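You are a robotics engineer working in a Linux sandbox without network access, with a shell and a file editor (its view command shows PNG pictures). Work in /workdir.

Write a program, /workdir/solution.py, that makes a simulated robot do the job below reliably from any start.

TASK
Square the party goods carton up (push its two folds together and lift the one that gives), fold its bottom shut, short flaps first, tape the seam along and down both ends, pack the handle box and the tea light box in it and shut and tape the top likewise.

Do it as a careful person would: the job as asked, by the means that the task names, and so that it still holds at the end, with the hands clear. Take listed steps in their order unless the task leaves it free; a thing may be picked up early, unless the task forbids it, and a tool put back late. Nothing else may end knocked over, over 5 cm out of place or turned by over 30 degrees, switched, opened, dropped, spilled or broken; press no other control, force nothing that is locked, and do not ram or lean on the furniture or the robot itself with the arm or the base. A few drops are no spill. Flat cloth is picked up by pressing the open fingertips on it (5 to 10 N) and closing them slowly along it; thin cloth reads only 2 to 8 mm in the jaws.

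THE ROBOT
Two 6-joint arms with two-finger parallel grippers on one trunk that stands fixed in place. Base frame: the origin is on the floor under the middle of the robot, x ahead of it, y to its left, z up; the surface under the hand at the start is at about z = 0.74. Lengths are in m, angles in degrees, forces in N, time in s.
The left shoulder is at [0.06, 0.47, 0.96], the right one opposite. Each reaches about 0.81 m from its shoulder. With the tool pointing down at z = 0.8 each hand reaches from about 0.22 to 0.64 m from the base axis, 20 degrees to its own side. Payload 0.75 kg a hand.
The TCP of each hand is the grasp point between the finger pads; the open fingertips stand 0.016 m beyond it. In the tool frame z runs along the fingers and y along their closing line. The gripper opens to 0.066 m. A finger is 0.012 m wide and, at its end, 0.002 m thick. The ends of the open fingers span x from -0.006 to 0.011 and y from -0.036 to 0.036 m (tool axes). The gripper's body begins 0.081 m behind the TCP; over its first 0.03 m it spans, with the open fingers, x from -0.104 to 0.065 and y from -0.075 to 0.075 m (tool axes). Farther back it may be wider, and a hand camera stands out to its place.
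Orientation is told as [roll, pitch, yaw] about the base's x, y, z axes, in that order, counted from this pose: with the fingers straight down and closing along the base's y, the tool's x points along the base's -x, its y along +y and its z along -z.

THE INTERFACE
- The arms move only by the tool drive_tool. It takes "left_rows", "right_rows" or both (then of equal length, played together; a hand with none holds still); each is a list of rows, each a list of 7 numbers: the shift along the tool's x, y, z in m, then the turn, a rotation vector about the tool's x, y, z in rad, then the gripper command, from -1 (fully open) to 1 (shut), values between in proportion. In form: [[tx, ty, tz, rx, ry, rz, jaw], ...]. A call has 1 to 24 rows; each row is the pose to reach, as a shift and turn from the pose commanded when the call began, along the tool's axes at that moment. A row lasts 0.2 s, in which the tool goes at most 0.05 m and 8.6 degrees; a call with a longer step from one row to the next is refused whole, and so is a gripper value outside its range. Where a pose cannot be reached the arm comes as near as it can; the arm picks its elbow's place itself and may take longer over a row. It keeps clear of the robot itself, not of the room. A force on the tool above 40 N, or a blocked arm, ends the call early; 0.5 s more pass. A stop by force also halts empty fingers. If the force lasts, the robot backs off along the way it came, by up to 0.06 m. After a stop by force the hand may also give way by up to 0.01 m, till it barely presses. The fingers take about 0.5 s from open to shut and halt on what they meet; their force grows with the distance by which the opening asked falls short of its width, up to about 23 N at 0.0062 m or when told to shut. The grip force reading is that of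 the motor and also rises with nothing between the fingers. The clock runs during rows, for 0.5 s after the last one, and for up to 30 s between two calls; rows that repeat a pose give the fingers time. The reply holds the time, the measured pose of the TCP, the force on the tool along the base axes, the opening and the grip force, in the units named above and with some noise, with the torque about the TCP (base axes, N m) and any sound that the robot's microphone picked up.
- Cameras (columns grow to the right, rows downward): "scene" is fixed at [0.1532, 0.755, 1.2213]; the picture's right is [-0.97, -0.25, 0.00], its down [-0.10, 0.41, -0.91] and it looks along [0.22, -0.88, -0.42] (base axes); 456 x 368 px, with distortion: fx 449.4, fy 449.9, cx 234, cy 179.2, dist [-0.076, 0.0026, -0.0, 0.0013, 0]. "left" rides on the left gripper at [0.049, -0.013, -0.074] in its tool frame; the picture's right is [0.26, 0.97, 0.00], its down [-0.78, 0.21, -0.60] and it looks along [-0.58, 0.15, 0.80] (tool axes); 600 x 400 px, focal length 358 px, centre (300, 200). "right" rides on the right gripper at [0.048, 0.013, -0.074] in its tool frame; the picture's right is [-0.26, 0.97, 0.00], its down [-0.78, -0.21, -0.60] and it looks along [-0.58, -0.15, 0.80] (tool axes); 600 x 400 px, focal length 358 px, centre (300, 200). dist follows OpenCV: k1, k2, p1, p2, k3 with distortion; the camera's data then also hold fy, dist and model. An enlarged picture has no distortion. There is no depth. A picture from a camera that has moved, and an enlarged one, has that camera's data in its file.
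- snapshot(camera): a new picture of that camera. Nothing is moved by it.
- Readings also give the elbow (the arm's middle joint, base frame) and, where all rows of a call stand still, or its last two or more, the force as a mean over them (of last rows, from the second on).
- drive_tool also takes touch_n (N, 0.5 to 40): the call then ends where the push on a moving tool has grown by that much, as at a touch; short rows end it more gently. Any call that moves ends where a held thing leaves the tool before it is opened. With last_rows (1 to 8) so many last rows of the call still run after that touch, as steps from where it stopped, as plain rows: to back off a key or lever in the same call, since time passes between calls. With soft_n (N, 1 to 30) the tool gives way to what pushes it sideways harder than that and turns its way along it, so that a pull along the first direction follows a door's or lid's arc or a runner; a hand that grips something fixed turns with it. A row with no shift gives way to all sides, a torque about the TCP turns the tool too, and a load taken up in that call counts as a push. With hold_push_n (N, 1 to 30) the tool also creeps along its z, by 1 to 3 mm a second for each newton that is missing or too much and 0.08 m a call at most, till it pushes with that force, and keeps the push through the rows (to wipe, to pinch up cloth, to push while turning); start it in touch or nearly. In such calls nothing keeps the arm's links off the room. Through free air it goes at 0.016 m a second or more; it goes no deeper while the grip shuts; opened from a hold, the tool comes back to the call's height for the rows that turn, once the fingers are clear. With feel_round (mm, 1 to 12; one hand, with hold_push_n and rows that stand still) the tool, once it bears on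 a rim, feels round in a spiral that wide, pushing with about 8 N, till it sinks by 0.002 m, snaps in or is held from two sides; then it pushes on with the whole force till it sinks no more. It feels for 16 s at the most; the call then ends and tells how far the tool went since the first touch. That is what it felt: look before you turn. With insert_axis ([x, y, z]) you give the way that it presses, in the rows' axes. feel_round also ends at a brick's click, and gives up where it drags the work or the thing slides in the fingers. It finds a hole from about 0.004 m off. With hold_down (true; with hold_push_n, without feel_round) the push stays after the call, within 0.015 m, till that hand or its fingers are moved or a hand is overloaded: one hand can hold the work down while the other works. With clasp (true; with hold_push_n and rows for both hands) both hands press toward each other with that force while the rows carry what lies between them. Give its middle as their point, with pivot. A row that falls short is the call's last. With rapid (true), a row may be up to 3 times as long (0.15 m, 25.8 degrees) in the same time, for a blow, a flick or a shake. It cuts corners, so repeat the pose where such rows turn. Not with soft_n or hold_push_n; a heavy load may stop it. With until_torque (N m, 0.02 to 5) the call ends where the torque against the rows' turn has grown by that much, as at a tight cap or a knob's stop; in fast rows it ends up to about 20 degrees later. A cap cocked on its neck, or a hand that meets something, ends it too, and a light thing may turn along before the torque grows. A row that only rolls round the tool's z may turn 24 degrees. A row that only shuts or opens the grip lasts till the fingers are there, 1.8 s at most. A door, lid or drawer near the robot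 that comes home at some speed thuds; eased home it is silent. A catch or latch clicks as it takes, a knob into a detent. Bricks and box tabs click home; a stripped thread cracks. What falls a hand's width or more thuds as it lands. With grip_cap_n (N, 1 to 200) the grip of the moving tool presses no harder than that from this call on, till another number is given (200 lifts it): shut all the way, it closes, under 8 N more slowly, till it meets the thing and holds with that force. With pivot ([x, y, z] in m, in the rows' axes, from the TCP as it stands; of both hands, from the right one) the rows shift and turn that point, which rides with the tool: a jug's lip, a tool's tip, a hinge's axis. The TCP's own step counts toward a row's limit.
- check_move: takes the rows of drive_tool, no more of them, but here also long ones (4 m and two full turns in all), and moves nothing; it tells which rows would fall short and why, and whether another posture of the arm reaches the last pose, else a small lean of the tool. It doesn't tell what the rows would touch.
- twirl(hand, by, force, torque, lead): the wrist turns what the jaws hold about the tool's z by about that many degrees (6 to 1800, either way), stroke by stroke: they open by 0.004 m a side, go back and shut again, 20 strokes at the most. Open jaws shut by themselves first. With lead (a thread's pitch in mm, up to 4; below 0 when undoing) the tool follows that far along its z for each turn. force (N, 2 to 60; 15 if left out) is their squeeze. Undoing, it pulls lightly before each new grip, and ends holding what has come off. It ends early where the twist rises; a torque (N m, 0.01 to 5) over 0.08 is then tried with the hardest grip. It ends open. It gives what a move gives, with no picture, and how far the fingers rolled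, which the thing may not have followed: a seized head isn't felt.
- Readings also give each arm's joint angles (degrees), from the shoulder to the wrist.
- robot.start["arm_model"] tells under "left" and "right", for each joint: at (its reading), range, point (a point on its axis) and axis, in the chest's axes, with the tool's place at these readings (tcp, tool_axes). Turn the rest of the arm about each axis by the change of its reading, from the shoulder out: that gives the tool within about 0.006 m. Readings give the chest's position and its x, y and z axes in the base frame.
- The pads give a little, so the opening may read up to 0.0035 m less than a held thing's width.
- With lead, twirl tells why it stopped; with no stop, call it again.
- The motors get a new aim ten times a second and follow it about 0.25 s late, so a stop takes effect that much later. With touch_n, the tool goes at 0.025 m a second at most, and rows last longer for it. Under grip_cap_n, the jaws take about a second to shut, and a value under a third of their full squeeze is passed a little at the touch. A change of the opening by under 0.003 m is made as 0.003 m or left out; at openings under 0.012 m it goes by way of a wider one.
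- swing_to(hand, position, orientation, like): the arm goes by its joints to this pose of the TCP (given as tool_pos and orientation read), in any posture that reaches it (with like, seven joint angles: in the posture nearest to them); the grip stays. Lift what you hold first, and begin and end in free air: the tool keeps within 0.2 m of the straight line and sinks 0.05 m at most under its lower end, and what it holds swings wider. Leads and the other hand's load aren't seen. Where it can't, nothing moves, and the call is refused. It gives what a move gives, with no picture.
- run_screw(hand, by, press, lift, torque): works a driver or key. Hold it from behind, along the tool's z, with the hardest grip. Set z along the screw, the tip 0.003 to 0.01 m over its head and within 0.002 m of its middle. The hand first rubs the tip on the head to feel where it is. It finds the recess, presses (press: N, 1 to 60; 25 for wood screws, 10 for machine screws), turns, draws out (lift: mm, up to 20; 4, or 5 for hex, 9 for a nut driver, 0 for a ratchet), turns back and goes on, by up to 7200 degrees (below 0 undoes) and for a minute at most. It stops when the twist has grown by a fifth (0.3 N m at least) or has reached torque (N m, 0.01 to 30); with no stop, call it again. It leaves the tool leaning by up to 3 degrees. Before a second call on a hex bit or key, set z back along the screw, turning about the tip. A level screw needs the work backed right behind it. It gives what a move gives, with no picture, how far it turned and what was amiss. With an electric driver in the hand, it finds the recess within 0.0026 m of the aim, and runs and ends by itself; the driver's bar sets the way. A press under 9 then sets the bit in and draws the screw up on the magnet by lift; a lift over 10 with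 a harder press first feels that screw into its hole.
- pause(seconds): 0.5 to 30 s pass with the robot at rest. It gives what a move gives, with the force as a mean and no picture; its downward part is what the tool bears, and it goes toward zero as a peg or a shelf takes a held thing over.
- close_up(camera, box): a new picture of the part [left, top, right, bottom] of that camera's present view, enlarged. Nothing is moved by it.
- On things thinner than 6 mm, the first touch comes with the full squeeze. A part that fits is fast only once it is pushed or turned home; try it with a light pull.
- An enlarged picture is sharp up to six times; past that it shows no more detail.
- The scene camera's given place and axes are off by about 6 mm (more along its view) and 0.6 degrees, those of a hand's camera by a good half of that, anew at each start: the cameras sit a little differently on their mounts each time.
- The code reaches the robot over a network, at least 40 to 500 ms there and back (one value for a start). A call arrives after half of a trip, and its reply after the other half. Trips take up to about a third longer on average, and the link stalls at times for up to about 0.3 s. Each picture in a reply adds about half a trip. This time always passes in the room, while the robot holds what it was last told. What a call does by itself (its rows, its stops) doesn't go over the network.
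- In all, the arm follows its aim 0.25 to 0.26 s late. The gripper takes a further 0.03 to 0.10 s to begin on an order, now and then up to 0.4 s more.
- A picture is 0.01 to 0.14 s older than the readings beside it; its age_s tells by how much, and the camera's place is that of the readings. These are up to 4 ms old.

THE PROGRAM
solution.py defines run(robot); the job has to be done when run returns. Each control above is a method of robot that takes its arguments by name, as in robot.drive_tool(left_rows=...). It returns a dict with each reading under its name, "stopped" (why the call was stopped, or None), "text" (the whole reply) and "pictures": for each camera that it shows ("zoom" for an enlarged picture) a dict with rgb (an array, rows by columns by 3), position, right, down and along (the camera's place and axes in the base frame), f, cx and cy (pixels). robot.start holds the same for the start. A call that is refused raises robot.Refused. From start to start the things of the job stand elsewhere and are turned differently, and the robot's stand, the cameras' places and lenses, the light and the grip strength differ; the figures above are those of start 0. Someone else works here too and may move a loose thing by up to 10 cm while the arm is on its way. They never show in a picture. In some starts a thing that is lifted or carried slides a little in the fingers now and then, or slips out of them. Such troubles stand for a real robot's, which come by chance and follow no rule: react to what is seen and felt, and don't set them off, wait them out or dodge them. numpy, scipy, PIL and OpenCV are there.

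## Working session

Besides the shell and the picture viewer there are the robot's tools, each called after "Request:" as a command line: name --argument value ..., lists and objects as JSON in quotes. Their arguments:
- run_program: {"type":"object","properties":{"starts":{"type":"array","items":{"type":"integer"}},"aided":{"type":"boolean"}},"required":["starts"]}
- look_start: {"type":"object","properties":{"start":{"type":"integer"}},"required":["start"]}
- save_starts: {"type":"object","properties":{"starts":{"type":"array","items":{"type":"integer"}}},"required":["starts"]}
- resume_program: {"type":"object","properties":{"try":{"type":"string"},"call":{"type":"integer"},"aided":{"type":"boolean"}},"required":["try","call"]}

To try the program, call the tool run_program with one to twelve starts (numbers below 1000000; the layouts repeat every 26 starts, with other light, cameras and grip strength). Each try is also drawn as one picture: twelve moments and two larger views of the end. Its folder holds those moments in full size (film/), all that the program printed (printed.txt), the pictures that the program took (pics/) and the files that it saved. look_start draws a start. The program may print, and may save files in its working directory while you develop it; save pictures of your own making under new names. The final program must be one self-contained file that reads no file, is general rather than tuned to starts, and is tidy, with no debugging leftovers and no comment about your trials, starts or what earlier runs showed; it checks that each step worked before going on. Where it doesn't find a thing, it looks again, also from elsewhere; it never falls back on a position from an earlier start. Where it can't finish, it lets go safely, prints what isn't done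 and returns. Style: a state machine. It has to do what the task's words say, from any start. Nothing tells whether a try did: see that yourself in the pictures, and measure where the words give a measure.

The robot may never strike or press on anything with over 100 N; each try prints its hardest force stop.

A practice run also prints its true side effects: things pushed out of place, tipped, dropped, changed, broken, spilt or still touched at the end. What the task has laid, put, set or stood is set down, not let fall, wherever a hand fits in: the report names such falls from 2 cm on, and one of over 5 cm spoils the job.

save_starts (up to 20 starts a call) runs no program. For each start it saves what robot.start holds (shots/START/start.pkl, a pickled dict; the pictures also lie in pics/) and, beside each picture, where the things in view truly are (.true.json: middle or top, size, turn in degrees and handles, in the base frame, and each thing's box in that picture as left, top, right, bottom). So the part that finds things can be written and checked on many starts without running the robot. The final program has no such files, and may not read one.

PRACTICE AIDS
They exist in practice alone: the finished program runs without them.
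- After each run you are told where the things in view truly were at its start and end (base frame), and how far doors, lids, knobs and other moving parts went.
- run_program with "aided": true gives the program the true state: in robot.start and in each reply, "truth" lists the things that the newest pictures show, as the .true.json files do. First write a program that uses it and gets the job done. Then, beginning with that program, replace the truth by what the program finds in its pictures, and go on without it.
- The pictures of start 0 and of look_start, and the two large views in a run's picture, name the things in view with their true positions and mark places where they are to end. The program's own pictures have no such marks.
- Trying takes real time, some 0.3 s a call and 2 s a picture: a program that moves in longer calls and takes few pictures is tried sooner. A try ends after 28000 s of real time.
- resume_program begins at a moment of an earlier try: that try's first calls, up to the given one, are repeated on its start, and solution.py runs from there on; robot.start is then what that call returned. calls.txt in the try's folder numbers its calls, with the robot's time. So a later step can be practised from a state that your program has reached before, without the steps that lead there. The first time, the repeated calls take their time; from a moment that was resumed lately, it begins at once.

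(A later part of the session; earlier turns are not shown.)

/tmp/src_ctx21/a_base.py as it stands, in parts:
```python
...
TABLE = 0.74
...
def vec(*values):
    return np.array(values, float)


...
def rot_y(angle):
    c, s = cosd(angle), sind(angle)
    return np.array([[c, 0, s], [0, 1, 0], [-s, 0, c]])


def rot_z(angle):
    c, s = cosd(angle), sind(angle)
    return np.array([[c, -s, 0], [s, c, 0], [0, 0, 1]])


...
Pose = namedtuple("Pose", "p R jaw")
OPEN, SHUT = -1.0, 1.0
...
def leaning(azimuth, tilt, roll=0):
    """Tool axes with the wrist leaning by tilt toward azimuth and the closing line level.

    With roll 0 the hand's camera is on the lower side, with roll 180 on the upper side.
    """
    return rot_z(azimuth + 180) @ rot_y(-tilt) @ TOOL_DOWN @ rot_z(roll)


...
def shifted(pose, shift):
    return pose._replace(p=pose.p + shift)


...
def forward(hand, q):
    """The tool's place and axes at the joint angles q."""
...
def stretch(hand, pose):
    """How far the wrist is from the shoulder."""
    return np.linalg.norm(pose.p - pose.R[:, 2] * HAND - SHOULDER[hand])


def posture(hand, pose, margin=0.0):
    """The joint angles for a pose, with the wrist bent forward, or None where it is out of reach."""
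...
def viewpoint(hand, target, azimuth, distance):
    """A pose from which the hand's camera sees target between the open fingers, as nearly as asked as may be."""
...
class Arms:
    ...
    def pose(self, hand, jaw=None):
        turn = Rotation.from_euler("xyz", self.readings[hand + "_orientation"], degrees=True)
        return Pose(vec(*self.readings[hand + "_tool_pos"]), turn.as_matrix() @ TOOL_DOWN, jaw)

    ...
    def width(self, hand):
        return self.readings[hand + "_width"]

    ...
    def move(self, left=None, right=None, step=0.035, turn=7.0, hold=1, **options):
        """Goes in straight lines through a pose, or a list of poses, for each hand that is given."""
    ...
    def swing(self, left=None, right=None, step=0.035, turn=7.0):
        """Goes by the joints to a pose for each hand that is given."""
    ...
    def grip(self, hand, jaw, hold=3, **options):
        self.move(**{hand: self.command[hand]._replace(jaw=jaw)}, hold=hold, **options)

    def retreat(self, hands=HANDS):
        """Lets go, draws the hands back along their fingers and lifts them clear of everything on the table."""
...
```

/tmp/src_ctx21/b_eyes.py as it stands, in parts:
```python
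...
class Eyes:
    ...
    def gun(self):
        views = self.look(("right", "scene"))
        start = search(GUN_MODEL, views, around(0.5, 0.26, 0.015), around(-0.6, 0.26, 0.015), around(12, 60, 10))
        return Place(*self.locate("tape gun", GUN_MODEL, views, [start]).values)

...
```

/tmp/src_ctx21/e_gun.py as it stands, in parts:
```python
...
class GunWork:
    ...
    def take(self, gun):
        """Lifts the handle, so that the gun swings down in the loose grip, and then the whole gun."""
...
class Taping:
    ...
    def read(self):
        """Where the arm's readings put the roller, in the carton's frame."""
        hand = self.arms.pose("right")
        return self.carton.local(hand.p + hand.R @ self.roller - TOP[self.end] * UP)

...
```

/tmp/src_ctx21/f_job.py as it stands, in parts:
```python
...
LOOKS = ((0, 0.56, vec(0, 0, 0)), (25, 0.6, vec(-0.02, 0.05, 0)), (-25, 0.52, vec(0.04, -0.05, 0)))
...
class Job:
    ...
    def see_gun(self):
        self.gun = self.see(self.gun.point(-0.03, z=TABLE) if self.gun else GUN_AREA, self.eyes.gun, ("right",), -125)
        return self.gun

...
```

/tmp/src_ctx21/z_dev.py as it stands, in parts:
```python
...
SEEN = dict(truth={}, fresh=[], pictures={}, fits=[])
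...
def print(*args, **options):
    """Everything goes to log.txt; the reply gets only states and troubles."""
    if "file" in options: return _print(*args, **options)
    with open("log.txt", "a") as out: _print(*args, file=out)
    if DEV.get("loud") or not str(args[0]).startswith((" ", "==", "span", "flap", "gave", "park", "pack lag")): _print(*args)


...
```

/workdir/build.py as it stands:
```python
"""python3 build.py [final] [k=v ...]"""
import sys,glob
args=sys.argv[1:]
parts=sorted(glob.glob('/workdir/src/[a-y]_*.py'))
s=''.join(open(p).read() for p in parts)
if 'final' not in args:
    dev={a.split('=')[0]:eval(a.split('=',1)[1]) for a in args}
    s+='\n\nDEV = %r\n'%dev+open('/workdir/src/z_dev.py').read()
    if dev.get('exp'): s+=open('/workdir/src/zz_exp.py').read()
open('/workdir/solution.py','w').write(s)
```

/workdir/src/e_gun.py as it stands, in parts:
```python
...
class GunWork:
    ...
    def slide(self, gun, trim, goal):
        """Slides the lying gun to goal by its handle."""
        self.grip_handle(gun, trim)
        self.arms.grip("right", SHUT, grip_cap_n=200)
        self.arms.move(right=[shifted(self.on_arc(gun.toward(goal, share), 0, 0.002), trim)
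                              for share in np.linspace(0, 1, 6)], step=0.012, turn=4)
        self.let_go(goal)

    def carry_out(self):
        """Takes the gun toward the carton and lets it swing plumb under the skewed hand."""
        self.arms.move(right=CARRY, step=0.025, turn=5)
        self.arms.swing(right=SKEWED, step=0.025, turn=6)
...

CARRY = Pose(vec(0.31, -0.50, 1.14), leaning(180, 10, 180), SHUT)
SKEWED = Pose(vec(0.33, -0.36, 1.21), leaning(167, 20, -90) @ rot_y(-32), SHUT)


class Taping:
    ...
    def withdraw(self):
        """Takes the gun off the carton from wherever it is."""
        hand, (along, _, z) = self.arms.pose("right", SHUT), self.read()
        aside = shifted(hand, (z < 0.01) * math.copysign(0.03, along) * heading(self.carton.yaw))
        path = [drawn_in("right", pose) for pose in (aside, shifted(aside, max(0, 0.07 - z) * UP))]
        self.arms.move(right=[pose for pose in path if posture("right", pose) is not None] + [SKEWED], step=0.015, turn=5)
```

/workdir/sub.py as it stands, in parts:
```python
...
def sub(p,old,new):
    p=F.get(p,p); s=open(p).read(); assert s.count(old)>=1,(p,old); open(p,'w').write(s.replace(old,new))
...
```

```bash
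cd /workdir; cat sub.py looks.py vt.py; cat /tmp/p.py; grep -h "\] gun (" runs/13[246]_*/log.txt | awk '{print $3,$4,$5}' | sed 's/err.*//' | sort -u | head -0; for r in runs/13[0-6]_*; do grep -m1 "\] gun (" $r/log.txt | awk '{print $3,$4,$5}' | sed 's/err.*//'; done | tr '\n' ' '
```

```text
import os; os.chdir('/workdir')
F=dict(a='src/a_base.py',b='src/b_eyes.py',c='src/c_hands.py',d='src/d_boxes.py',e='src/e_gun.py',f='src/f_job.py',z='src/z_dev.py')
def sub(p,old,new):
    p=F.get(p,p); s=open(p).read(); assert s.count(old)>=1,(p,old); open(p,'w').write(s.replace(old,new))
def between(p,a,b,new):
    p=F.get(p,p); s=open(p).read(); i=s.index(a); j=s.index(b,i) if b else len(s); open(p,'w').write(s[:i]+new+s[j:])
import glob,pickle,sys,numpy as np
from PIL import Image, ImageDraw
def load(pattern):
    out=[]
    for f in sorted(glob.glob('/workdir/runs/'+pattern)):
        d=pickle.load(open(f,'rb')); d['file']=f[14:-4]; out.append(d)
    return out
def sheet(ims,cols,name='a',w=500):
    ims=[(Image.fromarray(np.ascontiguousarray(i).astype(np.uint8)).convert('RGB'),t) for i,t in ims]
    ims=[(i.resize((w,int(i.height*w/i.width)),Image.LANCZOS),t) for i,t in ims]
    h=max(i.height for i,_ in ims)
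    W=Image.new('RGB',(w*cols,h*((len(ims)+cols-1)//cols)))
    for k,(i,t) in enumerate(ims):
        ImageDraw.Draw(i).text((3,3),t,fill=(255,255,0)); W.paste(i,((k%cols)*w,(k//cols)*h))
    W.save('/workdir/view/%s.png'%name)
import sys,time; sys.path.insert(0,'/workdir')
from looks import *
exec(open('/workdir/src/a_base.py').read()+open('/workdir/src/b_eyes.py').read())
np.set_printoptions(precision=3,suppress=True,linewidth=200)
def views_of(d,cams=('left','right','scene')):
    return [View(d['pictures'][c], vec(*d['hands'][c][0]) if c!='scene' else None) for c in cams if c in d['pictures']]
PAL=dict(mat=(0,160,0),card=(200,160,110),tape=(255,200,0),orange=(255,80,0),purple=(170,0,255),blue=(0,90,255),light=(255,255,255),dark=(40,40,40))
def classes(v): return sum(s[...,None]*np.array(PAL[k]) for k,s in v.shares.items())
def overlay(v,model,values,corr,crop=True):
    faces=placed(model,values); edges=edge_spots(faces,np.ptp(faces[:, 0], axis=0).max()/60)
    keep,n,off,sharp=find_outline(v,v.evidence(model.colours),faces,edges,corr,6)
    px=v.project(spots(faces,edges[0][keep],edges[1][keep]),corr)
    im=cv2.resize(np.clip((v.rgb/255)**0.7*255,0,255).astype(np.uint8),None,fx=3,fy=3,interpolation=cv2.INTER_CUBIC)
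    for p,o,s in zip(px,off,sharp):
        cv2.circle(im,tuple(int(x) for x in p*3+1.5),2,(0,255,255) if s and abs(o)<2.5 else (255,0,0) if abs(o)>=2.5 else (255,255,255),-1)
    if crop and len(px):
        c=(px.min(0)+px.max(0))/2*3; h=max(np.ptp(px,axis=0).max()*3*0.6,90)
        im=cv2.getRectSubPix(im,(int(2*h),int(1.6*h)),tuple(float(x) for x in c))
    return im
def true_standing(d,near):
    t=d['truth']
    if 'carton' not in d['fresh'] or 'carton back wall' not in d['fresh']: return None
    c=(vec(*t['carton']['centre'])+vec(*t['carton back wall']['centre']))/2
    return vec(c[0],c[1],near+wrap(t['carton']['yaw']-near,180))
class Replay(Eyes):
    def __init__(self,d):
        class A:
            def pose(s,h): return Pose(*d['hands'][h])
            def width(s,h): return d['hands'][h][2]
            def call(s,tool,camera): return dict(pictures=d['pictures'])
        Eyes.__init__(self,A()); self.d=d; self.last=[]
        if 'mounts' in d: self.mounts=copy.deepcopy(d['mounts'])
        self.astride=d.get('astride')
    def look(self,cameras=('left','right','scene')): self.V=Eyes.look(self,[c for c in cameras if c in self.d['pictures']]); return self.V
    def locate(self,name,model,views,starts,slack=(0.03,0.03,12),least=0,**k):
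        F=[fit(model,views,s,vec(*slack),**k) for s in starts]; i=int(np.argmax([f.support for f in F])); self.all=F
        self.last.append((model,views,starts[i],F[i])); return F[i]
    def again(self):
        d=self.d; return getattr(self,d['kind'])(*[Place(*a[2]) if isinstance(a,tuple) and len(a)==3 and isinstance(a[0],str) and a[0]=='@' else a for a in d['args']],**d['options'])
    def info(self,i=-1):
        m,V,s,f=self.last[i]
        return 'sup %.2f %s spr %s rot %s sw %s ds %s'%(f.support,[int(x) for x in f.edges],(f.spread[:3]*(1e3,1e3,1)).round(1),np.degrees(np.linalg.norm(f.corrections[:,:3],axis=1)).round(1),f.corrections[:,6].round(1),((f.values-s)[:3]*(1e3,1e3,1)).round(0))
    def pics(self,i=-1):
        m,V,s,f=self.last[i]; return [(overlay(v,m,f.values,c),self.d['file']) for v,c in zip(V,f.corrections)]
def err(p,t,period=360): return '%5.1f %5.1f %5.1f'%((p[0]-t[0])*1e3,(p[1]-t[1])*1e3,wrap(p[2]-t[2],period))
def true_gun(d):
    if 'blue tape gun' not in d['truth']: return (0,0,0)
    g=d['truth']['blue tape gun']; return (*Place(*g["handles"][0][:2], g["yaw"]).point(0.13, 0.0265)[:2], g["yaw"])
def true_of(d,n,add=0): t=d['truth'][n]; return (*t['centre'][:2],t['yaw']+add)
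def true_roller(d):
    g = d['truth']["blue tape gun"]; hand = Pose(*d['hands']['right'])
    h = vec(*g["handles"][0]); dd = unit(vec(*g["centre"]) - h)
    y = -unit(hand.R[:, 1] - dd * (hand.R[:, 1] @ dd)); a = math.degrees(math.atan2(0.017, 0.0935))
    return h + 0.235 * (dd * cosd(a) - y * sind(a)) - 0.0335 * (y * cosd(a) + dd * sind(a))
import sys; sys.path.insert(0,'/workdir')
exec(open('/workdir/vt.py').read())
import io,contextlib
ims=[]
for a in sys.argv[1:]:
    run,call=a.split('@')
    for d in load('%s*/look_%03d_*.pkl'%(run,int(call))):
        r=Replay(d)
        try:
            with contextlib.redirect_stdout(io.StringIO()): out=r.again()
        except Exception as e: out=repr(e)
        print(d['file'],[r.info(i) for i in range(len(r.last))],out)
        for i,(m,V,s,f) in enumerate(r.last):
            if i==len(r.last)-1 or i==0:
                ims+=[(overlay(v,m,f.values,c,crop=False),d['file']) for v,c in list(zip(V,f.corrections))[:1 if len(r.last)>1 else 3]]
sheet(ims,3,w=600)
(406 -623 12.0) (554 -596 27.9) (579 -631 32.6) (491 -486 8.6) (575 -582 22.5) (486 -647 20.9) (405 -623 11.7) (399 -623 11.1) (599 -590 27.7) (568 -640 31.4) (579 -578 16.1) (431 -674 7.7) (524 -466 -0.4) (439 -617 4.7) (481 -623 12.4) (445 -535 9.8) (430 -597 9.0) (378 -534 3.7) (429 -484 10.2) (463 -649 19.7) (504 -717 -0.4) (552 -608 27.3) (483 -529 -1.9) (462 -682 7.4) (486 -490 9.8) (618 -500 21.9) (554 -614 1.0) (436 -417 11.2) (477 -555 1.8) (387 -503 3.1) (579 -575 19.6) (559 -601 27.8) (481 -522 -3.5) (465 -684 7.0) (486 -481 9.7) (613 -503 23.2) (558 -616 -0.6) (432 -419 9.5) (482 -557 1.4) (396 -505 4.6) (577 -577 19.2) (480 -656 19.5) (500 -715 -1.2) grep: runs/130_start47/log.txt: No such file or directory
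```

```bash
cd /workdir; python3 - <<'E'
from sub import *
sub('e','''CARRY = Pose(vec(0.31, -0.50, 1.14), leaning(180, 10, 180), SHUT)
SKEWED = Pose(vec(0.33, -0.36, 1.21), leaning(167, 20, -90) @ rot_y(-32), SHUT)
''','''# The wrist rolls with the gun low over the middle of the table, where it stays within reach should it slip.
CARRY = Pose(vec(0.41, -0.52, 1.04), leaning(180, 10, 180), SHUT)
SKEWED = Pose(vec(0.43, -0.50, 1.08), leaning(167, 20, -90) @ rot_y(-32), SHUT)
RAISED = SKEWED._replace(p=vec(0.39, -0.39, 1.21))
''')
sub('e','''        self.arms.grip("right", SHUT, grip_cap_n=200)

    def carry_back(self):
        self.arms.move(right=SKEWED, step=0.025, turn=5)
''','''        self.arms.grip("right", SHUT, grip_cap_n=200)
        self.arms.move(right=RAISED, step=0.025)

    def carry_back(self):
        if self.arms.pose("right").p[1] > SKEWED.p[1] + 0.05:
            self.arms.move(right=RAISED, step=0.025, turn=5)
        self.arms.move(right=SKEWED, step=0.025, turn=5)
''')
sub('e','is not None] + [SKEWED], step','is not None] + [RAISED], step')
E
cat > src/zz_exp.py <<'E'


def experiment(job):
    arms, work = job.arms, job.gun_work
    rnd = np.random.default_rng(int(abs(arms.pose("right").p[0]) * 1e5))
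    work.take(job.see_gun())
    arms.move(right=CARRY, step=0.025, turn=5)
    a, b = posture("right", CARRY), posture("right", SKEWED)
    s = rnd.uniform(0, 1.2)
    arms.swing(right=Pose(*forward("right", a + (b - a) * min(s, 1)), SHUT), step=0.025, turn=6)
    if s > 1: arms.move(right=RAISED, step=0.025)
    arms.grip("right", OPEN, hold=8)
    arms.retreat(("right",))
    for turn, distance, shift in LOOKS:
        arms.swing(right=viewpoint("right", vec(0.42, -0.52, TABLE) + shift, -125 + turn, distance))
        with contextlib.suppress(Unseen): job.eyes.gun()
    g = SEEN["truth"]["blue tape gun"]
    print("s %.2f" % s, g["centre"], g["handles"], g["yaw"], g.get("tilt"))
E
python3 - <<'E'
exec(open('/workdir/src/a_base.py').read())
for P in (Pose(vec(0.41, -0.52, 1.04), leaning(180, 10, 180), SHUT),Pose(vec(0.43, -0.50, 1.08), leaning(167, 20, -90) @ rot_y(-32), SHUT),Pose(vec(0.39, -0.39, 1.21), leaning(167, 20, -90) @ rot_y(-32), SHUT)): print(posture("right",P),stretch("right",P))
E
python3 build.py exp=1
```

```text
[ -9.01025037  -7.44414584 102.91061447   1.61594847  74.66029744
 170.69684917] 0.4224599253990678
[ -22.51043115   -8.53321727  103.58947062   36.31460099   74.45663441
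 -112.03928959] 0.4198794147692629
[ -2.3118021  -17.15253895  86.70804473  27.93460377  85.36565928
 -81.08671911] 0.47945478347727266
```

Request:
run_program --starts '[0,1,2,4,5,6,7,8]' --aided true

```text
start 0: the program ran to its end; ended at 63 s after 31 calls; force stops 0; side effects: none; picture: runs/140_start0/film.png
truly, at the start (base frame, m): party goods carton middle [0.271, -0.126, 0.742], turned -64.0 degrees; handle box middle [0.27, 0.193, 0.759], turned -99.0 degrees; party goods carton inside top [0.222, -0.15, 0.828], turned -64.0 degrees; tea light box middle [0.443, 0.113, 0.758], turned -46.0 degrees; party goods carton left wall middle [0.255, -0.094, 0.749], turned to 2.0 degrees (shut 90.0, open 0.0); party goods carton back wall middle [0.345, -0.279, 0.752], turned to 178.0 degrees (shut 90.0, open 0.0); party goods carton front top flap middle [0.364, -0.08, 0.742], turned to 0.0 degrees (shut 90.0, open 0.0); party goods carton left top flap middle [0.345, -0.051, 0.749], turned to 0.0 degrees (shut 90.0, open 0.0); party goods carton back top flap middle [0.438, -0.233, 0.752], turned to 0.0 degrees (shut 90.0, open 0.0); party goods carton left bottom flap middle [0.165, -0.138, 0.749], turned to 0.0 degrees (shut 90.0, open 0.0); party goods carton back bottom flap middle [0.252, -0.324, 0.752], turned to 0.0 degrees (shut 90.0, open 0.0)
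truly, at the end (base frame, m): party goods carton middle [0.271, -0.126, 0.742], turned -64.0 degrees; handle box middle [0.27, 0.193, 0.759], turned -99.0 degrees; party goods carton inside top [0.222, -0.15, 0.828], turned -64.0 degrees; tea light box middle [0.443, 0.113, 0.758], turned -46.0 degrees; party goods carton back bottom flap middle [0.252, -0.324, 0.752], turned to 0.0 degrees (shut 90.0, open 0.0); party goods carton back wall middle [0.345, -0.279, 0.752], turned to 178.0 degrees (shut 90.0, open 0.0); blue tape gun middle [0.342, -0.6, 0.789], turned 62.0 degrees; party goods carton left top flap middle [0.345, -0.051, 0.749], turned to 0.0 degrees (shut 90.0, open 0.0); party goods carton left wall middle [0.255, -0.094, 0.749], turned to 2.0 degrees (shut 90.0, open 0.0); party goods carton front top flap middle [0.364, -0.08, 0.742], turned to 0.0 degrees (shut 90.0, open 0.0); party goods carton back top flap middle [0.438, -0.233, 0.752], turned to 0.0 degrees (shut 90.0, open 0.0); party goods carton left bottom flap middle [0.165, -0.138, 0.749], turned to 0.0 degrees (shut 90.0, open 0.0)
truly, parts that move: party goods carton left wall turns from 90 (shut) to 0 (open) degrees: 2 at the start, 2 to 2 on the way, 2 at the end; party goods carton back wall turns from 90 (shut) to 0 (open) degrees: 178 at the start, 178 to 178 on the way, 178 at the end; party goods carton front top flap turns from 90 (shut) to 0 (open) degrees: 0 at the start, 0 to 0 on the way, 0 at the end; party goods carton left top flap turns from 90 (shut) to 0 (open) degrees: 0 at the start, 0 to 0 on the way, 0 at the end; party goods carton back top flap turns from 90 (shut) to 0 (open) degrees: 0 at the start, 0 to 0 on the way, 0 at the end; party goods carton left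 bottom flap turns from 90 (shut) to 0 (open) degrees: 0 at the start, 0 to 0 on the way, 0 at the end; party goods carton back bottom flap turns from 90 (shut) to 0 (open) degrees: 0 at the start, 0 to 0 on the way, 0 at the end; party goods carton front bottom flap turns from 90 (shut) to 0 (open) degrees: 0 at the start, 0 to 0 on the way, 0 at the end
s 0.36 [0.342, -0.6, 0.789] [[0.298, -0.683, 0.772]] 62.0 90

start 1: the program ran to its end; ended at 67 s after 29 calls; force stops 0; side effects: none; picture: runs/140_start1/film.png
truly, at the start (base frame, m): party goods carton middle [0.396, -0.169, 0.742], turned -83.0 degrees; handle box middle [0.391, 0.161, 0.759], turned -55.0 degrees; party goods carton inside top [0.342, -0.176, 0.828], turned -83.0 degrees; tea light box middle [0.528, 0.097, 0.758], turned 88.0 degrees; party goods carton back top flap middle [0.521, -0.324, 0.752], turned to 0.0 degrees (shut 90.0, open 0.0); party goods carton back wall middle [0.418, -0.338, 0.752], turned to 178.0 degrees (shut 90.0, open 0.0); party goods carton left wall middle [0.392, -0.134, 0.749], turned to 2.0 degrees (shut 90.0, open 0.0); party goods carton back bottom flap middle [0.315, -0.351, 0.752], turned to 0.0 degrees (shut 90.0, open 0.0); party goods carton left bottom flap middle [0.293, -0.147, 0.749], turned to 0.0 degrees (shut 90.0, open 0.0); party goods carton left top flap middle [0.491, -0.121, 0.749], turned to 0.0 degrees (shut 90.0, open 0.0); party goods carton front top flap middle [0.499, -0.156, 0.742], turned to 0.0 degrees (shut 90.0, open 0.0); party goods carton front bottom flap middle [0.293, -0.182, 0.742], turned to 0.0 degrees (shut 90.0, open 0.0); carton leaflet middle [0.781, -0.265, 0.873], turned -87.0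 degrees; blue tape gun middle [0.53, -0.633, 0.769], turned 28.0 degrees
truly, at the end (base frame, m): party goods carton middle [0.377, -0.148, 0.742], turned -83.0 degrees; handle box middle [0.391, 0.161, 0.759], turned -55.0 degrees; party goods carton inside top [0.323, -0.154, 0.829], turned -83.0 degrees; tea light box middle [0.528, 0.097, 0.758], turned 88.0 degrees; party goods carton left wall middle [0.373, -0.113, 0.749], turned to 2.0 degrees (shut 90.0, open 0.0); party goods carton left bottom flap middle [0.274, -0.124, 0.748], turned to 0.2 degrees (shut 90.0, open 0.0); party goods carton left top flap middle [0.472, -0.101, 0.749], turned to 0.1 degrees (shut 90.0, open 0.0); party goods carton back bottom flap middle [0.294, -0.328, 0.752], turned to 0.1 degrees (shut 90.0, open 0.0); party goods carton front bottom flap middle [0.274, -0.16, 0.742], turned to -0.1 degrees (shut 90.0, open 0.0); party goods carton front top flap middle [0.48, -0.135, 0.742], turned to 0.1 degrees (shut 90.0, open 0.0); party goods carton back wall middle [0.397, -0.316, 0.752], turned to 178.0 degrees (shut 90.0, open 0.0); party goods carton back top flap middle [0.5, -0.304, 0.751], turned to 0.4 degrees (shut 90.0, open 0.0)
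truly, parts that move: party goods carton back top flap turns from 90 (shut) to 0 (open) degrees: 0 at the start, 0 to 0.4 on the way, 0.4 at the end; party goods carton back wall turns from 90 (shut) to 0 (open) degrees: 178 at the start, 178 to 178 on the way, 178 at the end; party goods carton left wall turns from 90 (shut) to 0 (open) degrees: 2 at the start, 2 to 2 on the way, 2 at the end; party goods carton back bottom flap turns from 90 (shut) to 0 (open) degrees: 0 at the start, 0 to 0.1 on the way, 0.1 at the end; party goods carton left bottom flap turns from 90 (shut) to 0 (open) degrees: 0 at the start, 0 to 0.2 on the way, 0.2 at the end; party goods carton left top flap turns from 90 (shut) to 0 (open) degrees: 0 at the start, 0 to 0.1 on the way, 0.1 at the end; party goods carton front top flap turns from 90 (shut) to 0 (open) degrees: 0 at the start, 0 to 0.1 on the way, 0.1 at the end; party goods carton front bottom flap turns from 90 (shut) to 0 (open) degrees: 0 at the start, -0.1 to 0 on the way, -0.1 at the end
s 1.20 [0.53, -0.633, 0.769] [[0.456, -0.693, 0.769]] 28.0 0

start 2: the program ran to its end; ended at 56 s after 30 calls; force stops 0; side effects: tape gun on the floor; picture: runs/140_start2/film.png
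truly, at the start (base frame, m): party goods carton middle [0.436, -0.219, 0.742], turned -75.0 degrees; handle box middle [0.358, 0.029, 0.759], turned -85.0 degrees; party goods carton inside top [0.383, -0.233, 0.828], turned -75.0 degrees; tea light box middle [0.5, 0.042, 0.758], turned -49.0 degrees; party goods carton back bottom flap middle [0.379, -0.41, 0.752], turned to 0.0 degrees (shut 90.0, open 0.0); party goods carton back wall middle [0.479, -0.384, 0.752], turned to 178.0 degrees (shut 90.0, open 0.0); party goods carton front bottom flap middle [0.335, -0.246, 0.742], turned to 0.0 degrees (shut 90.0, open 0.0); party goods carton left bottom flap middle [0.33, -0.211, 0.749], turned to 0.0 degrees (shut 90.0, open 0.0); party goods carton left wall middle [0.427, -0.185, 0.749], turned to 2.0 degrees (shut 90.0, open 0.0); party goods carton back top flap middle [0.579, -0.357, 0.752], turned to 0.0 degrees (shut 90.0, open 0.0); party goods carton front top flap middle [0.536, -0.193, 0.742], turned to 0.0 degrees (shut 90.0, open 0.0); party goods carton left top flap middle [0.523, -0.16, 0.749], turned to 0.0 degrees (shut 90.0, open 0.0); blue tape gun middle [0.578, -0.618, 0.769], turned 28.0 degrees
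truly, at the end (base frame, m): party goods carton middle [0.438, -0.217, 0.742], turned -75.0 degrees; handle box middle [0.358, 0.029, 0.759], turned -85.0 degrees; party goods carton inside top [0.385, -0.232, 0.828], turned -75.0 degrees; tea light box middle [0.5, 0.042, 0.758], turned -49.0 degrees; party goods carton back bottom flap middle [0.383, -0.409, 0.751], turned to 0.4 degrees (shut 90.0, open 0.0); party goods carton front bottom flap middle [0.338, -0.245, 0.742], turned to 0.9 degrees (shut 90.0, open 0.0); party goods carton left wall middle [0.428, -0.183, 0.749], turned to 2.0 degrees (shut 90.0, open 0.0); party goods carton left bottom flap middle [0.332, -0.21, 0.749], turned to -0.8 degrees (shut 90.0, open 0.0); party goods carton left top flap middle [0.525, -0.157, 0.749], turned to 0.1 degrees (shut 90.0, open 0.0); party goods carton back wall middle [0.483, -0.381, 0.752], turned to 178.0 degrees (shut 90.0, open 0.0); party goods carton front top flap middle [0.538, -0.19, 0.742], turned to 0.2 degrees (shut 90.0, open 0.0)
truly, parts that move: party goods carton back bottom flap turns from 90 (shut) to 0 (open) degrees: 0 at the start, 0 to 0.4 on the way, 0.4 at the end; party goods carton back wall turns from 90 (shut) to 0 (open) degrees: 178 at the start, 178 to 178 on the way, 178 at the end; party goods carton front bottom flap turns from 90 (shut) to 0 (open) degrees: 0 at the start, 0 to 0.9 on the way, 0.9 at the end; party goods carton left bottom flap turns from 90 (shut) to 0 (open) degrees: 0 at the start, -0.8 to 0 on the way, -0.8 at the end; party goods carton left wall turns from 90 (shut) to 0 (open) degrees: 2 at the start, 2 to 2 on the way, 2 at the end; party goods carton back top flap turns from 90 (shut) to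 0 (open) degrees: 0 at the start, 0 to 0.2 on the way, 0.2 at the end; party goods carton front top flap turns from 90 (shut) to 0 (open) degrees: 0 at the start, 0 to 0.2 on the way, 0.2 at the end; party goods carton left top flap turns from 90 (shut) to 0 (open) degrees: 0 at the start, 0 to 0.1 on the way, 0.1 at the end
s 0.31 [0.578, -0.618, 0.769] [[0.503, -0.677, 0.769]] 28.0 0

start 4: the program ran to its end; ended at 60 s after 32 calls; force stops 0; side effects: none; picture: runs/140_start4/film.png
truly, at the start (base frame, m): party goods carton middle [0.461, -0.122, 0.742], turned -114.0 degrees; handle box middle [0.381, 0.197, 0.759], turned -94.0 degrees; party goods carton inside top [0.411, -0.099, 0.828], turned -114.0 degrees; tea light box middle [0.609, 0.115, 0.758], turned -65.0 degrees; small bucket middle [0.525, 0.812, 0.794], turned -76.0 degrees; small bucket middle [0.51, 0.644, 0.794], turned -102.0 degrees; party goods carton back wall middle [0.391, -0.277, 0.752], turned to 178.0 degrees (shut 90.0, open 0.0); party goods carton back bottom flap middle [0.297, -0.234, 0.752], turned to 0.0 degrees (shut 90.0, open 0.0); party goods carton front bottom flap middle [0.366, -0.079, 0.742], turned to 0.0 degrees (shut 90.0, open 0.0); small bucket middle [0.515, 0.98, 0.794], turned -86.0 degrees; party goods carton left wall middle [0.475, -0.09, 0.749], turned to 2.0 degrees (shut 90.0, open 0.0); party goods carton left bottom flap middle [0.384, -0.049, 0.749], turned to 0.0 degrees (shut 90.0, open 0.0); party goods carton back top flap middle [0.486, -0.319, 0.752], turned to 0.0 degrees (shut 90.0, open 0.0); cord end middle [0.337, 0.573, 0.746], turned 180.0 degrees; cord end middle [0.291, 0.573, 0.746], turned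 0.0 degrees; party goods carton front top flap middle [0.556, -0.164, 0.742], turned to 0.0 degrees (shut 90.0, open 0.0)
truly, at the end (base frame, m): party goods carton middle [0.461, -0.122, 0.742], turned -114.0 degrees; handle box middle [0.381, 0.197, 0.759], turned -94.0 degrees; party goods carton inside top [0.411, -0.099, 0.828], turned -114.0 degrees; tea light box middle [0.609, 0.115, 0.758], turned -65.0 degrees; small bucket middle [0.525, 0.812, 0.794], turned -76.0 degrees; small bucket middle [0.51, 0.644, 0.794], turned -102.0 degrees; small bucket middle [0.515, 0.98, 0.794], turned -86.0 degrees; cord end middle [0.337, 0.573, 0.746], turned 180.0 degrees; cord end middle [0.291, 0.573, 0.746], turned 0.0 degrees; party goods carton back bottom flap middle [0.297, -0.234, 0.752], turned to 0.0 degrees (shut 90.0, open 0.0); party goods carton back wall middle [0.391, -0.277, 0.752], turned to 178.0 degrees (shut 90.0, open 0.0); blue tape gun middle [0.343, -0.584, 0.769], turned -24.0 degrees; party goods carton back top flap middle [0.486, -0.319, 0.752], turned to 0.0 degrees (shut 90.0, open 0.0); small bucket middle [0.525, 1.148, 0.794], turned -99.0 degrees
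truly, parts that move: party goods carton back wall turns from 90 (shut) to 0 (open) degrees: 178 at the start, 178 to 178 on the way, 178 at the end; party goods carton back bottom flap turns from 90 (shut) to 0 (open) degrees: 0 at the start, 0 to 0 on the way, 0 at the end; party goods carton front bottom flap turns from 90 (shut) to 0 (open) degrees: 0 at the start, 0 to 0 on the way, 0 at the end; party goods carton left wall turns from 90 (shut) to 0 (open) degrees: 2 at the start, 2 to 2 on the way, 2 at the end; party goods carton left bottom flap turns from 90 (shut) to 0 (open) degrees: 0 at the start, 0 to 0 on the way, 0 at the end; party goods carton back top flap turns from 90 (shut) to 0 (open) degrees: 0 at the start, 0 to 0 on the way, 0 at the end; party goods carton front top flap turns from 90 (shut) to 0 (open) degrees: 0 at the start, 0 to 0 on the way, 0 at the end; party goods carton left top flap turns from 90 (shut) to 0 (open) degrees: 0 at the start, 0 to 0 on the way, 0 at the end
s 0.12 [0.343, -0.584, 0.769] [[0.251, -0.562, 0.769]] -24.0 0

start 5: the program ran to its end; ended at 59 s after 28 calls; force stops 0; side effects: none; picture: runs/140_start5/film.png
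truly, at the start (base frame, m): party goods carton middle [0.448, -0.249, 0.742], turned -111.0 degrees; handle box middle [0.389, 0.091, 0.759], turned -104.0 degrees; tea light box middle [0.527, 0.058, 0.758], turned -24.0 degrees; party goods carton back wall middle [0.385, -0.407, 0.752], turned to 178.0 degrees (shut 90.0, open 0.0); party goods carton back top flap middle [0.482, -0.445, 0.752], turned to 0.0 degrees (shut 90.0, open 0.0); party goods carton left bottom flap middle [0.367, -0.18, 0.749], turned to 0.0 degrees (shut 90.0, open 0.0); party goods carton back bottom flap middle [0.289, -0.369, 0.752], turned to 0.0 degrees (shut 90.0, open 0.0); party goods carton front bottom flap middle [0.351, -0.211, 0.742], turned to 0.0 degrees (shut 90.0, open 0.0); party goods carton front top flap middle [0.544, -0.287, 0.742], turned to 0.0 degrees (shut 90.0, open 0.0); party goods carton left wall middle [0.46, -0.216, 0.749], turned to 2.0 degrees (shut 90.0, open 0.0); party goods carton left top flap middle [0.553, -0.253, 0.749], turned to 0.0 degrees (shut 90.0, open 0.0); blue tape gun middle [0.398, -0.693, 0.769], turned 7.0 degrees; carton leaflet middle [0.752, -0.271, 0.873], turned -92.0 degrees
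truly, at the end (base frame, m): party goods carton middle [0.446, -0.247, 0.746], turned -112.0 degrees; handle box middle [0.389, 0.091, 0.759], turned -104.0 degrees; tea light box middle [0.527, 0.058, 0.758], turned -24.0 degrees; party goods carton back bottom flap middle [0.287, -0.367, 0.75], turned to -0.0 degrees (shut 90.0, open 0.0); party goods carton left bottom flap middle [0.366, -0.178, 0.754], turned to 0.0 degrees (shut 90.0, open 0.0); party goods carton back wall middle [0.384, -0.406, 0.75], turned to 178.0 degrees (shut 90.0, open 0.0); party goods carton front bottom flap middle [0.35, -0.209, 0.746], turned to 0.1 degrees (shut 90.0, open 0.0); party goods carton left wall middle [0.459, -0.215, 0.754], turned to 2.0 degrees (shut 90.0, open 0.0); party goods carton back top flap middle [0.48, -0.444, 0.75], turned to 0.5 degrees (shut 90.0, open 0.0); party goods carton left top flap middle [0.552, -0.252, 0.754], turned to 0.1 degrees (shut 90.0, open 0.0); blue tape gun middle [0.512, -0.56, 0.772], turned 60.0 degrees; party goods carton front top flap middle [0.543, -0.286, 0.746], turned to 0.2 degrees (shut 90.0, open 0.0)
truly, parts that move: party goods carton back wall turns from 90 (shut) to 0 (open) degrees: 178 at the start, 178 to 178 on the way, 178 at the end; party goods carton back top flap turns from 90 (shut) to 0 (open) degrees: 0 at the start, 0 to 0.5 on the way, 0.5 at the end; party goods carton left bottom flap turns from 90 (shut) to 0 (open) degrees: 0 at the start, 0 to 0 on the way, 0 at the end; party goods carton back bottom flap turns from 90 (shut) to 0 (open) degrees: 0 at the start, 0 to 0 on the way, -0 at the end; party goods carton front bottom flap turns from 90 (shut) to 0 (open) degrees: 0 at the start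, 0 to 0.1 on the way, 0.1 at the end; party goods carton front top flap turns from 90 (shut) to 0 (open) degrees: 0 at the start, 0 to 0.2 on the way, 0.2 at the end; party goods carton left wall turns from 90 (shut) to 0 (open) degrees: 2 at the start, 2 to 2 on the way, 2 at the end; party goods carton left top flap turns from 90 (shut) to 0 (open) degrees: 0 at the start, 0 to 0.1 on the way, 0.1 at the end
s 0.91 [0.512, -0.56, 0.772] [[0.481, -0.65, 0.769]] 60.0 4

start 6: the program ran to its end; ended at 57 s after 28 calls; force stops 0; side effects: none; picture: runs/140_start6/film.png
truly, at the start (base frame, m): party goods carton middle [0.386, -0.066, 0.742], turned -116.0 degrees; handle box middle [0.266, 0.337, 0.759], turned 62.0 degrees; party goods carton inside top [0.337, -0.042, 0.828], turned -116.0 degrees; tea light box middle [0.409, 0.279, 0.758], turned 119.0 degrees; party goods carton left wall middle [0.401, -0.035, 0.749], turned to 2.0 degrees (shut 90.0, open 0.0); party goods carton front bottom flap middle [0.293, -0.021, 0.742], turned to 0.0 degrees (shut 90.0, open 0.0); party goods carton left bottom flap middle [0.311, 0.009, 0.749], turned to 0.0 degrees (shut 90.0, open 0.0); party goods carton back wall middle [0.312, -0.219, 0.752], turned to 178.0 degrees (shut 90.0, open 0.0); party goods carton back bottom flap middle [0.218, -0.174, 0.752], turned to 0.0 degrees (shut 90.0, open 0.0); party goods carton left top flap middle [0.491, -0.078, 0.749], turned to 0.0 degrees (shut 90.0, open 0.0); party goods carton front top flap middle [0.479, -0.112, 0.742], turned to 0.0 degrees (shut 90.0, open 0.0); party goods carton back top flap middle [0.405, -0.264, 0.752], turned to 0.0 degrees (shut 90.0, open 0.0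); carton leaflet middle [0.696, -0.043, 0.873], turned -88.0 degrees
truly, at the end (base frame, m): party goods carton middle [0.384, -0.061, 0.742], turned -116.0 degrees; handle box middle [0.266, 0.337, 0.759], turned 62.0 degrees; party goods carton inside top [0.335, -0.037, 0.829], turned -116.0 degrees; tea light box middle [0.409, 0.279, 0.758], turned 119.0 degrees; party goods carton left bottom flap middle [0.309, 0.014, 0.749], turned to 0.0 degrees (shut 90.0, open 0.0); party goods carton back wall middle [0.311, -0.214, 0.752], turned to 178.0 degrees (shut 90.0, open 0.0); party goods carton left wall middle [0.399, -0.029, 0.749], turned to 2.0 degrees (shut 90.0, open 0.0); party goods carton back top flap middle [0.405, -0.259, 0.751], turned to 0.8 degrees (shut 90.0, open 0.0); party goods carton back bottom flap middle [0.217, -0.169, 0.751], turned to 0.1 degrees (shut 90.0, open 0.0); party goods carton front bottom flap middle [0.291, -0.016, 0.742], turned to 0.3 degrees (shut 90.0, open 0.0); party goods carton left top flap middle [0.49, -0.072, 0.749], turned to 0.2 degrees (shut 90.0, open 0.0); party goods carton front top flap middle [0.478, -0.106, 0.742], turned to 0.1 degrees (shut 90.0, open 0.0)
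truly, parts that move: party goods carton left wall turns from 90 (shut) to 0 (open) degrees: 2 at the start, 2 to 2 on the way, 2 at the end; party goods carton front bottom flap turns from 90 (shut) to 0 (open) degrees: 0 at the start, 0 to 0.3 on the way, 0.3 at the end; party goods carton left bottom flap turns from 90 (shut) to 0 (open) degrees: 0 at the start, 0 to 0 on the way, 0 at the end; party goods carton back wall turns from 90 (shut) to 0 (open) degrees: 178 at the start, 178 to 178 on the way, 178 at the end; party goods carton back bottom flap turns from 90 (shut) to 0 (open) degrees: 0 at the start, 0 to 0.1 on the way, 0.1 at the end; party goods carton left top flap turns from 90 (shut) to 0 (open) degrees: 0 at the start, 0 to 0.2 on the way, 0.2 at the end; party goods carton front top flap turns from 90 (shut) to 0 (open) degrees: 0 at the start, 0 to 0.1 on the way, 0.1 at the end; party goods carton back top flap turns from 90 (shut) to 0 (open) degrees: 0 at the start, 0 to 0.8 on the way, 0.8 at the end
s 1.09 [0.49, -0.475, 0.769] [[0.397, -0.493, 0.769]] 0.0 0

start 7: the program ran to its end; ended at 57 s after 29 calls; force stops 0; side effects: none; picture: runs/140_start7/film.png
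truly, at the start (base frame, m): party goods carton middle [0.387, -0.025, 0.742], turned -90.0 degrees; handle box middle [0.359, 0.245, 0.759], turned -70.0 degrees; party goods carton inside top [0.332, -0.025, 0.828], turned -90.0 degrees; tea light box middle [0.573, 0.256, 0.758], turned 177.0 degrees; party goods carton left bottom flap middle [0.287, 0.011, 0.749], turned to 0.0 degrees (shut 90.0, open 0.0); party goods carton front bottom flap middle [0.283, -0.025, 0.742], turned to 0.0 degrees (shut 90.0, open 0.0); party goods carton back bottom flap middle [0.282, -0.194, 0.752], turned to 0.0 degrees (shut 90.0, open 0.0); party goods carton left wall middle [0.387, 0.01, 0.749], turned to 2.0 degrees (shut 90.0, open 0.0); party goods carton back wall middle [0.386, -0.195, 0.752], turned to 178.0 degrees (shut 90.0, open 0.0); party goods carton left top flap middle [0.487, 0.009, 0.749], turned to 0.0 degrees (shut 90.0, open 0.0); party goods carton front top flap middle [0.491, -0.026, 0.742], turned to 0.0 degrees (shut 90.0, open 0.0); party goods carton back top flap middle [0.49, -0.196, 0.752], turned to 0.0 degrees (shut 90.0, open 0.0)
truly, at the end (base frame, m): party goods carton middle [0.387, -0.025, 0.742], turned -90.0 degrees; handle box middle [0.359, 0.245, 0.759], turned -70.0 degrees; party goods carton inside top [0.332, -0.025, 0.828], turned -90.0 degrees; tea light box middle [0.573, 0.256, 0.758], turned 177.0 degrees; party goods carton left wall middle [0.387, 0.01, 0.749], turned to 2.0 degrees (shut 90.0, open 0.0); party goods carton left bottom flap middle [0.287, 0.011, 0.749], turned to 0.0 degrees (shut 90.0, open 0.0); party goods carton back bottom flap middle [0.282, -0.194, 0.752], turned to 0.0 degrees (shut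 90.0, open 0.0); party goods carton left top flap middle [0.487, 0.009, 0.749], turned to 0.0 degrees (shut 90.0, open 0.0); blue tape gun middle [0.437, -0.595, 0.789], turned 90.0 degrees; party goods carton front bottom flap middle [0.283, -0.025, 0.742], turned to 0.0 degrees (shut 90.0, open 0.0); party goods carton back wall middle [0.386, -0.195, 0.752], turned to 178.0 degrees (shut 90.0, open 0.0); party goods carton front top flap middle [0.491, -0.026, 0.742], turned to 0.0 degrees (shut 90.0, open 0.0); party goods carton back top flap middle [0.49, -0.196, 0.752], turned to 0.0 degrees (shut 90.0, open 0.0)
truly, parts that move: party goods carton left bottom flap turns from 90 (shut) to 0 (open) degrees: 0 at the start, 0 to 0 on the way, 0 at the end; party goods carton front bottom flap turns from 90 (shut) to 0 (open) degrees: 0 at the start, 0 to 0 on the way, 0 at the end; party goods carton back bottom flap turns from 90 (shut) to 0 (open) degrees: 0 at the start, 0 to 0 on the way, 0 at the end; party goods carton left wall turns from 90 (shut) to 0 (open) degrees: 2 at the start, 2 to 2 on the way, 2 at the end; party goods carton back wall turns from 90 (shut) to 0 (open) degrees: 178 at the start, 178 to 178 on the way, 178 at the end; party goods carton left top flap turns from 90 (shut) to 0 (open) degrees: 0 at the start, 0 to 0 on the way, 0 at the end; party goods carton front top flap turns from 90 (shut) to 0 (open) degrees: 0 at the start, 0 to 0 on the way, 0 at the end; party goods carton back top flap turns from 90 (shut) to 0 (open) degrees: 0 at the start, 0 to 0 on the way, 0 at the end
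s 0.33 [0.437, -0.595, 0.789] [[0.437, -0.688, 0.771]] 90.0 90

start 8: the program crashed; ended at 13 s after 9 calls; force stops 0; side effects: none; picture: runs/140_start8/film.png
truly, at the start (base frame, m): party goods carton middle [0.392, -0.237, 0.742], turned -70.0 degrees; handle box middle [0.399, 0.173, 0.759], turned 160.0 degrees; party goods carton inside top [0.341, -0.255, 0.828], turned -70.0 degrees; tea light box middle [0.487, 0.01, 0.758], turned 166.0 degrees; party goods carton front bottom flap middle [0.295, -0.272, 0.742], turned to 0.0 degrees (shut 90.0, open 0.0); party goods carton back bottom flap middle [0.352, -0.432, 0.752], turned to 0.0 degrees (shut 90.0, open 0.0); party goods carton left bottom flap middle [0.286, -0.238, 0.749], turned to 0.0 degrees (shut 90.0, open 0.0); party goods carton back wall middle [0.45, -0.397, 0.752], turned to 178.0 degrees (shut 90.0, open 0.0); party goods carton left wall middle [0.38, -0.204, 0.749], turned to 2.0 degrees (shut 90.0, open 0.0); party goods carton front top flap middle [0.49, -0.201, 0.742], turned to 0.0 degrees (shut 90.0, open 0.0); party goods carton left top flap middle [0.474, -0.17, 0.749], turned to 0.0 degrees (shut 90.0, open 0.0); party goods carton back top flap middle [0.548, -0.361, 0.752], turned to 0.0 degrees (shut 90.0, open 0.0)
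truly, at the end (base frame, m): party goods carton middle [0.392, -0.237, 0.742], turned -70.0 degrees; handle box middle [0.399, 0.173, 0.759], turned 160.0 degrees; party goods carton inside top [0.341, -0.255, 0.828], turned -70.0 degrees; tea light box middle [0.487, 0.01, 0.758], turned 166.0 degrees; blue tape gun middle [0.427, -0.698, 0.769], turned 7.0 degrees; party goods carton back bottom flap middle [0.352, -0.432, 0.752], turned to 0.0 degrees (shut 90.0, open 0.0); party goods carton left top flap middle [0.474, -0.17, 0.749], turned to 0.0 degrees (shut 90.0, open 0.0); party goods carton left wall middle [0.38, -0.204, 0.749], turned to 2.0 degrees (shut 90.0, open 0.0); party goods carton back wall middle [0.45, -0.397, 0.752], turned to 178.0 degrees (shut 90.0, open 0.0); party goods carton front top flap middle [0.49, -0.201, 0.742], turned to 0.0 degrees (shut 90.0, open 0.0); party goods carton left bottom flap middle [0.286, -0.238, 0.749], turned to 0.0 degrees (shut 90.0, open 0.0); party goods carton front bottom flap middle [0.295, -0.272, 0.742], turned to 0.0 degrees (shut 90.0, open 0.0); party goods carton back top flap middle [0.548, -0.361, 0.752], turned to 0.0 degrees (shut 90.0, open 0.0)
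truly, parts that move: party goods carton front bottom flap turns from 90 (shut) to 0 (open) degrees: 0 at the start, 0 to 0 on the way, 0 at the end; party goods carton back bottom flap turns from 90 (shut) to 0 (open) degrees: 0 at the start, 0 to 0 on the way, 0 at the end; party goods carton left bottom flap turns from 90 (shut) to 0 (open) degrees: 0 at the start, 0 to 0 on the way, 0 at the end; party goods carton back wall turns from 90 (shut) to 0 (open) degrees: 178 at the start, 178 to 178 on the way, 178 at the end; party goods carton left wall turns from 90 (shut) to 0 (open) degrees: 2 at the start, 2 to 2 on the way, 2 at the end; party goods carton front top flap turns from 90 (shut) to 0 (open) degrees: 0 at the start, 0 to 0 on the way, 0 at the end; party goods carton left top flap turns from 90 (shut) to 0 (open) degrees: 0 at the start, 0 to 0 on the way, 0 at the end; party goods carton back top flap turns from 90 (shut) to 0 (open) degrees: 0 at the start, 0 to 0 on the way, 0 at the end
Traceback (most recent call last):
  File "solution.py", line 2338, in run
    return experiment(job)
  File "solution.py", line 2356, in experiment
    work.take(job.see_gun())
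    ~~~~~~~~~^^^^^^^^^^^^^^^
  File "solution.py", line 1533, in take
    gun, trim = self.hover(gun)
                ~~~~~~~~~~^^^^^
  File "solution.py", line 1518, in hover
    before, gun = gun, self.eyes.gun_below(gun)
                       ~~~~~~~~~~~~~~~~~~~^^^^^
  File "solution.py", line 2228, in method
    result = plain_method(self, *args, **options)
  File "solution.py", line 786, in gun_below
    return Place(*self.locate("tape gun", GUN_MODEL, views, [start, vec(*prior)]).values)
                  ~~~~~~~~~~~^^^^^^^^^^^^^^^^^^^^^^^^^^^^^^^^^^^^^^^^^^^^^^^^^^^^
  File "solution.py", line 775, in locate
    raise Unseen(f"the {name} is not seen")
<run_path>.Unseen: the tape gun is not seen
```

```bash
cd /workdir; cat > src/zz_exp.py <<'E'


def experiment(job):
    arms, work = job.arms, job.gun_work
    S = SKEWED._replace(p=vec(0.33, -0.36, 1.21))
    arms.move(right=S, step=0.025, turn=5)
    try:
        for k in range(8):
            arms.move(right=[shifted(S, vec(0.08, -0.14, -0.08)), S], step=0.025)
            print("shift", k, arms.width("right"), arms.readings["right_gripper_force"], arms.readings["time_s"])
        for k in range(6):
            arms.move(right=[S._replace(R=S.R @ rot_y(12)), S._replace(R=S.R @ rot_y(-12)), S], turn=5)
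            print("nod", k, arms.width("right"), arms.readings["right_gripper_force"], arms.readings["time_s"])
        for k in range(6):
            arms.move(right=[S._replace(R=rot_z(-60) @ S.R), S], turn=6)
            print("yaw", k, arms.width("right"), arms.readings["right_gripper_force"], arms.readings["time_s"])
    except Trouble as t:
        print(t, arms.readings["time_s"])
E
python3 build.py "resume=('136_start120',650)" exp=1
```

```text
(no output)
```

Request:
resume_program --try "136_start120" --call 650 --aided true

```text
start 120: the program ran to its end; ended at 1351 s after 22 calls; force stops 0; side effects: tape gun is still touched; picture: runs/141_start120/film.png
truly, at the start (base frame, m): party goods carton middle [0.336, -0.152, 0.742], turned -78.0 degrees; handle box middle [0.441, 0.188, 0.759], turned -85.0 degrees; party goods carton inside top [0.283, -0.163, 0.828], turned -78.0 degrees; tea light box middle [0.284, 0.082, 0.758], turned 57.0 degrees; party goods carton back top flap middle [0.472, -0.297, 0.752], turned to 0.0 degrees (shut 90.0, open 0.0); party goods carton back wall middle [0.37, -0.318, 0.752], turned to 178.0 degrees (shut 90.0, open 0.0); party goods carton left top flap middle [0.427, -0.097, 0.749], turned to 0.0 degrees (shut 90.0, open 0.0); party goods carton left wall middle [0.329, -0.117, 0.749], turned to 2.0 degrees (shut 90.0, open 0.0); party goods carton front top flap middle [0.438, -0.131, 0.742], turned to 0.0 degrees (shut 90.0, open 0.0); party goods carton back bottom flap middle [0.269, -0.339, 0.752], turned to 0.0 degrees (shut 90.0, open 0.0); party goods carton left bottom flap middle [0.231, -0.137, 0.749], turned to 0.0 degrees (shut 90.0, open 0.0); party goods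 carton front bottom flap middle [0.234, -0.172, 0.742], turned to 0.0 degrees (shut 90.0, open 0.0); carton leaflet middle [0.762, -0.312, 0.873], turned -87.0 degrees; blue tape gun middle [0.524, -0.621, 0.769], turned 1.0 degrees
truly, at the end (base frame, m): blue tape gun middle [0.38, -0.37, 1.11], turned -1.0 degrees; party goods carton back wall middle [0.415, -0.024, 0.802], turned to 92.2 degrees (shut 90.0, open 0.0); party goods carton back top flap middle [0.404, -0.066, 0.863], turned to 90.3 degrees (shut 90.0, open 0.0); party goods carton right top flap middle [0.321, -0.088, 0.857], turned to 92.9 degrees (shut 90.0, open 0.0); party goods carton left top flap middle [0.473, -0.129, 0.859], turned to 90.1 degrees (shut 90.0, open 0.0); party goods carton right wall middle [0.279, -0.079, 0.802], turned to 87.8 degrees (shut 90.0, open 0.0); party goods carton front top flap middle [0.389, -0.152, 0.863], turned to 90.2 degrees (shut 90.0, open 0.0)
truly, parts that move: party goods carton back top flap turns from 90 (shut) to 0 (open) degrees: 0 at the start, 0 to 90.3 on the way, 90.3 at the end; party goods carton back wall turns from 90 (shut) to 0 (open) degrees: 178 at the start, 92.2 to 178 on the way, 92.2 at the end; party goods carton left top flap turns from 90 (shut) to 0 (open) degrees: 0 at the start, 0 to 90.1 on the way, 90.1 at the end; party goods carton left wall turns from 90 (shut) to 0 (open) degrees: 2 at the start, 2 to 2 on the way, 2 at the end; party goods carton front top flap turns from 90 (shut) to 0 (open) degrees: 0 at the start, 0 to 90.2 on the way, 90.2 at the end; party goods carton back bottom flap turns from 90 (shut) to 0 (open) degrees: 0 at the start, 0 to 0 on the way, 0 at the end; party goods carton left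 bottom flap turns from 90 (shut) to 0 (open) degrees: 0 at the start, 0 to 0 on the way, 0 at the end; party goods carton front bottom flap turns from 90 (shut) to 0 (open) degrees: 0 at the start, 0 to 0 on the way, 0 at the end
shift 0 0.0226 23.3 1271.3
shift 1 0.0218 21.1 1275.6
shift 2 0.0218 21.7 1279.9
shift 3 0.0218 21.4 1284.2
shift 4 0.0218 21.9 1288.4
shift 5 0.0218 20.8 1292.6
shift 6 0.0218 21.5 1296.9
shift 7 0.0218 21.4 1301.1
nod 0 0.0218 21.1 1304.4
nod 1 0.0218 21.6 1307.7
nod 2 0.0218 21.5 1311.0
nod 3 0.0218 21.8 1314.2
nod 4 0.0218 21.0 1317.5
nod 5 0.0218 21.5 1320.7
yaw 0 0.0218 21.8 1325.8
yaw 1 0.0218 21.6 1330.9
yaw 2 0.0218 21.4 1335.9
yaw 3 0.0218 21.5 1341.0
yaw 4 0.0218 22.0 1346.1
yaw 5 0.0218 21.5 1351.2
```

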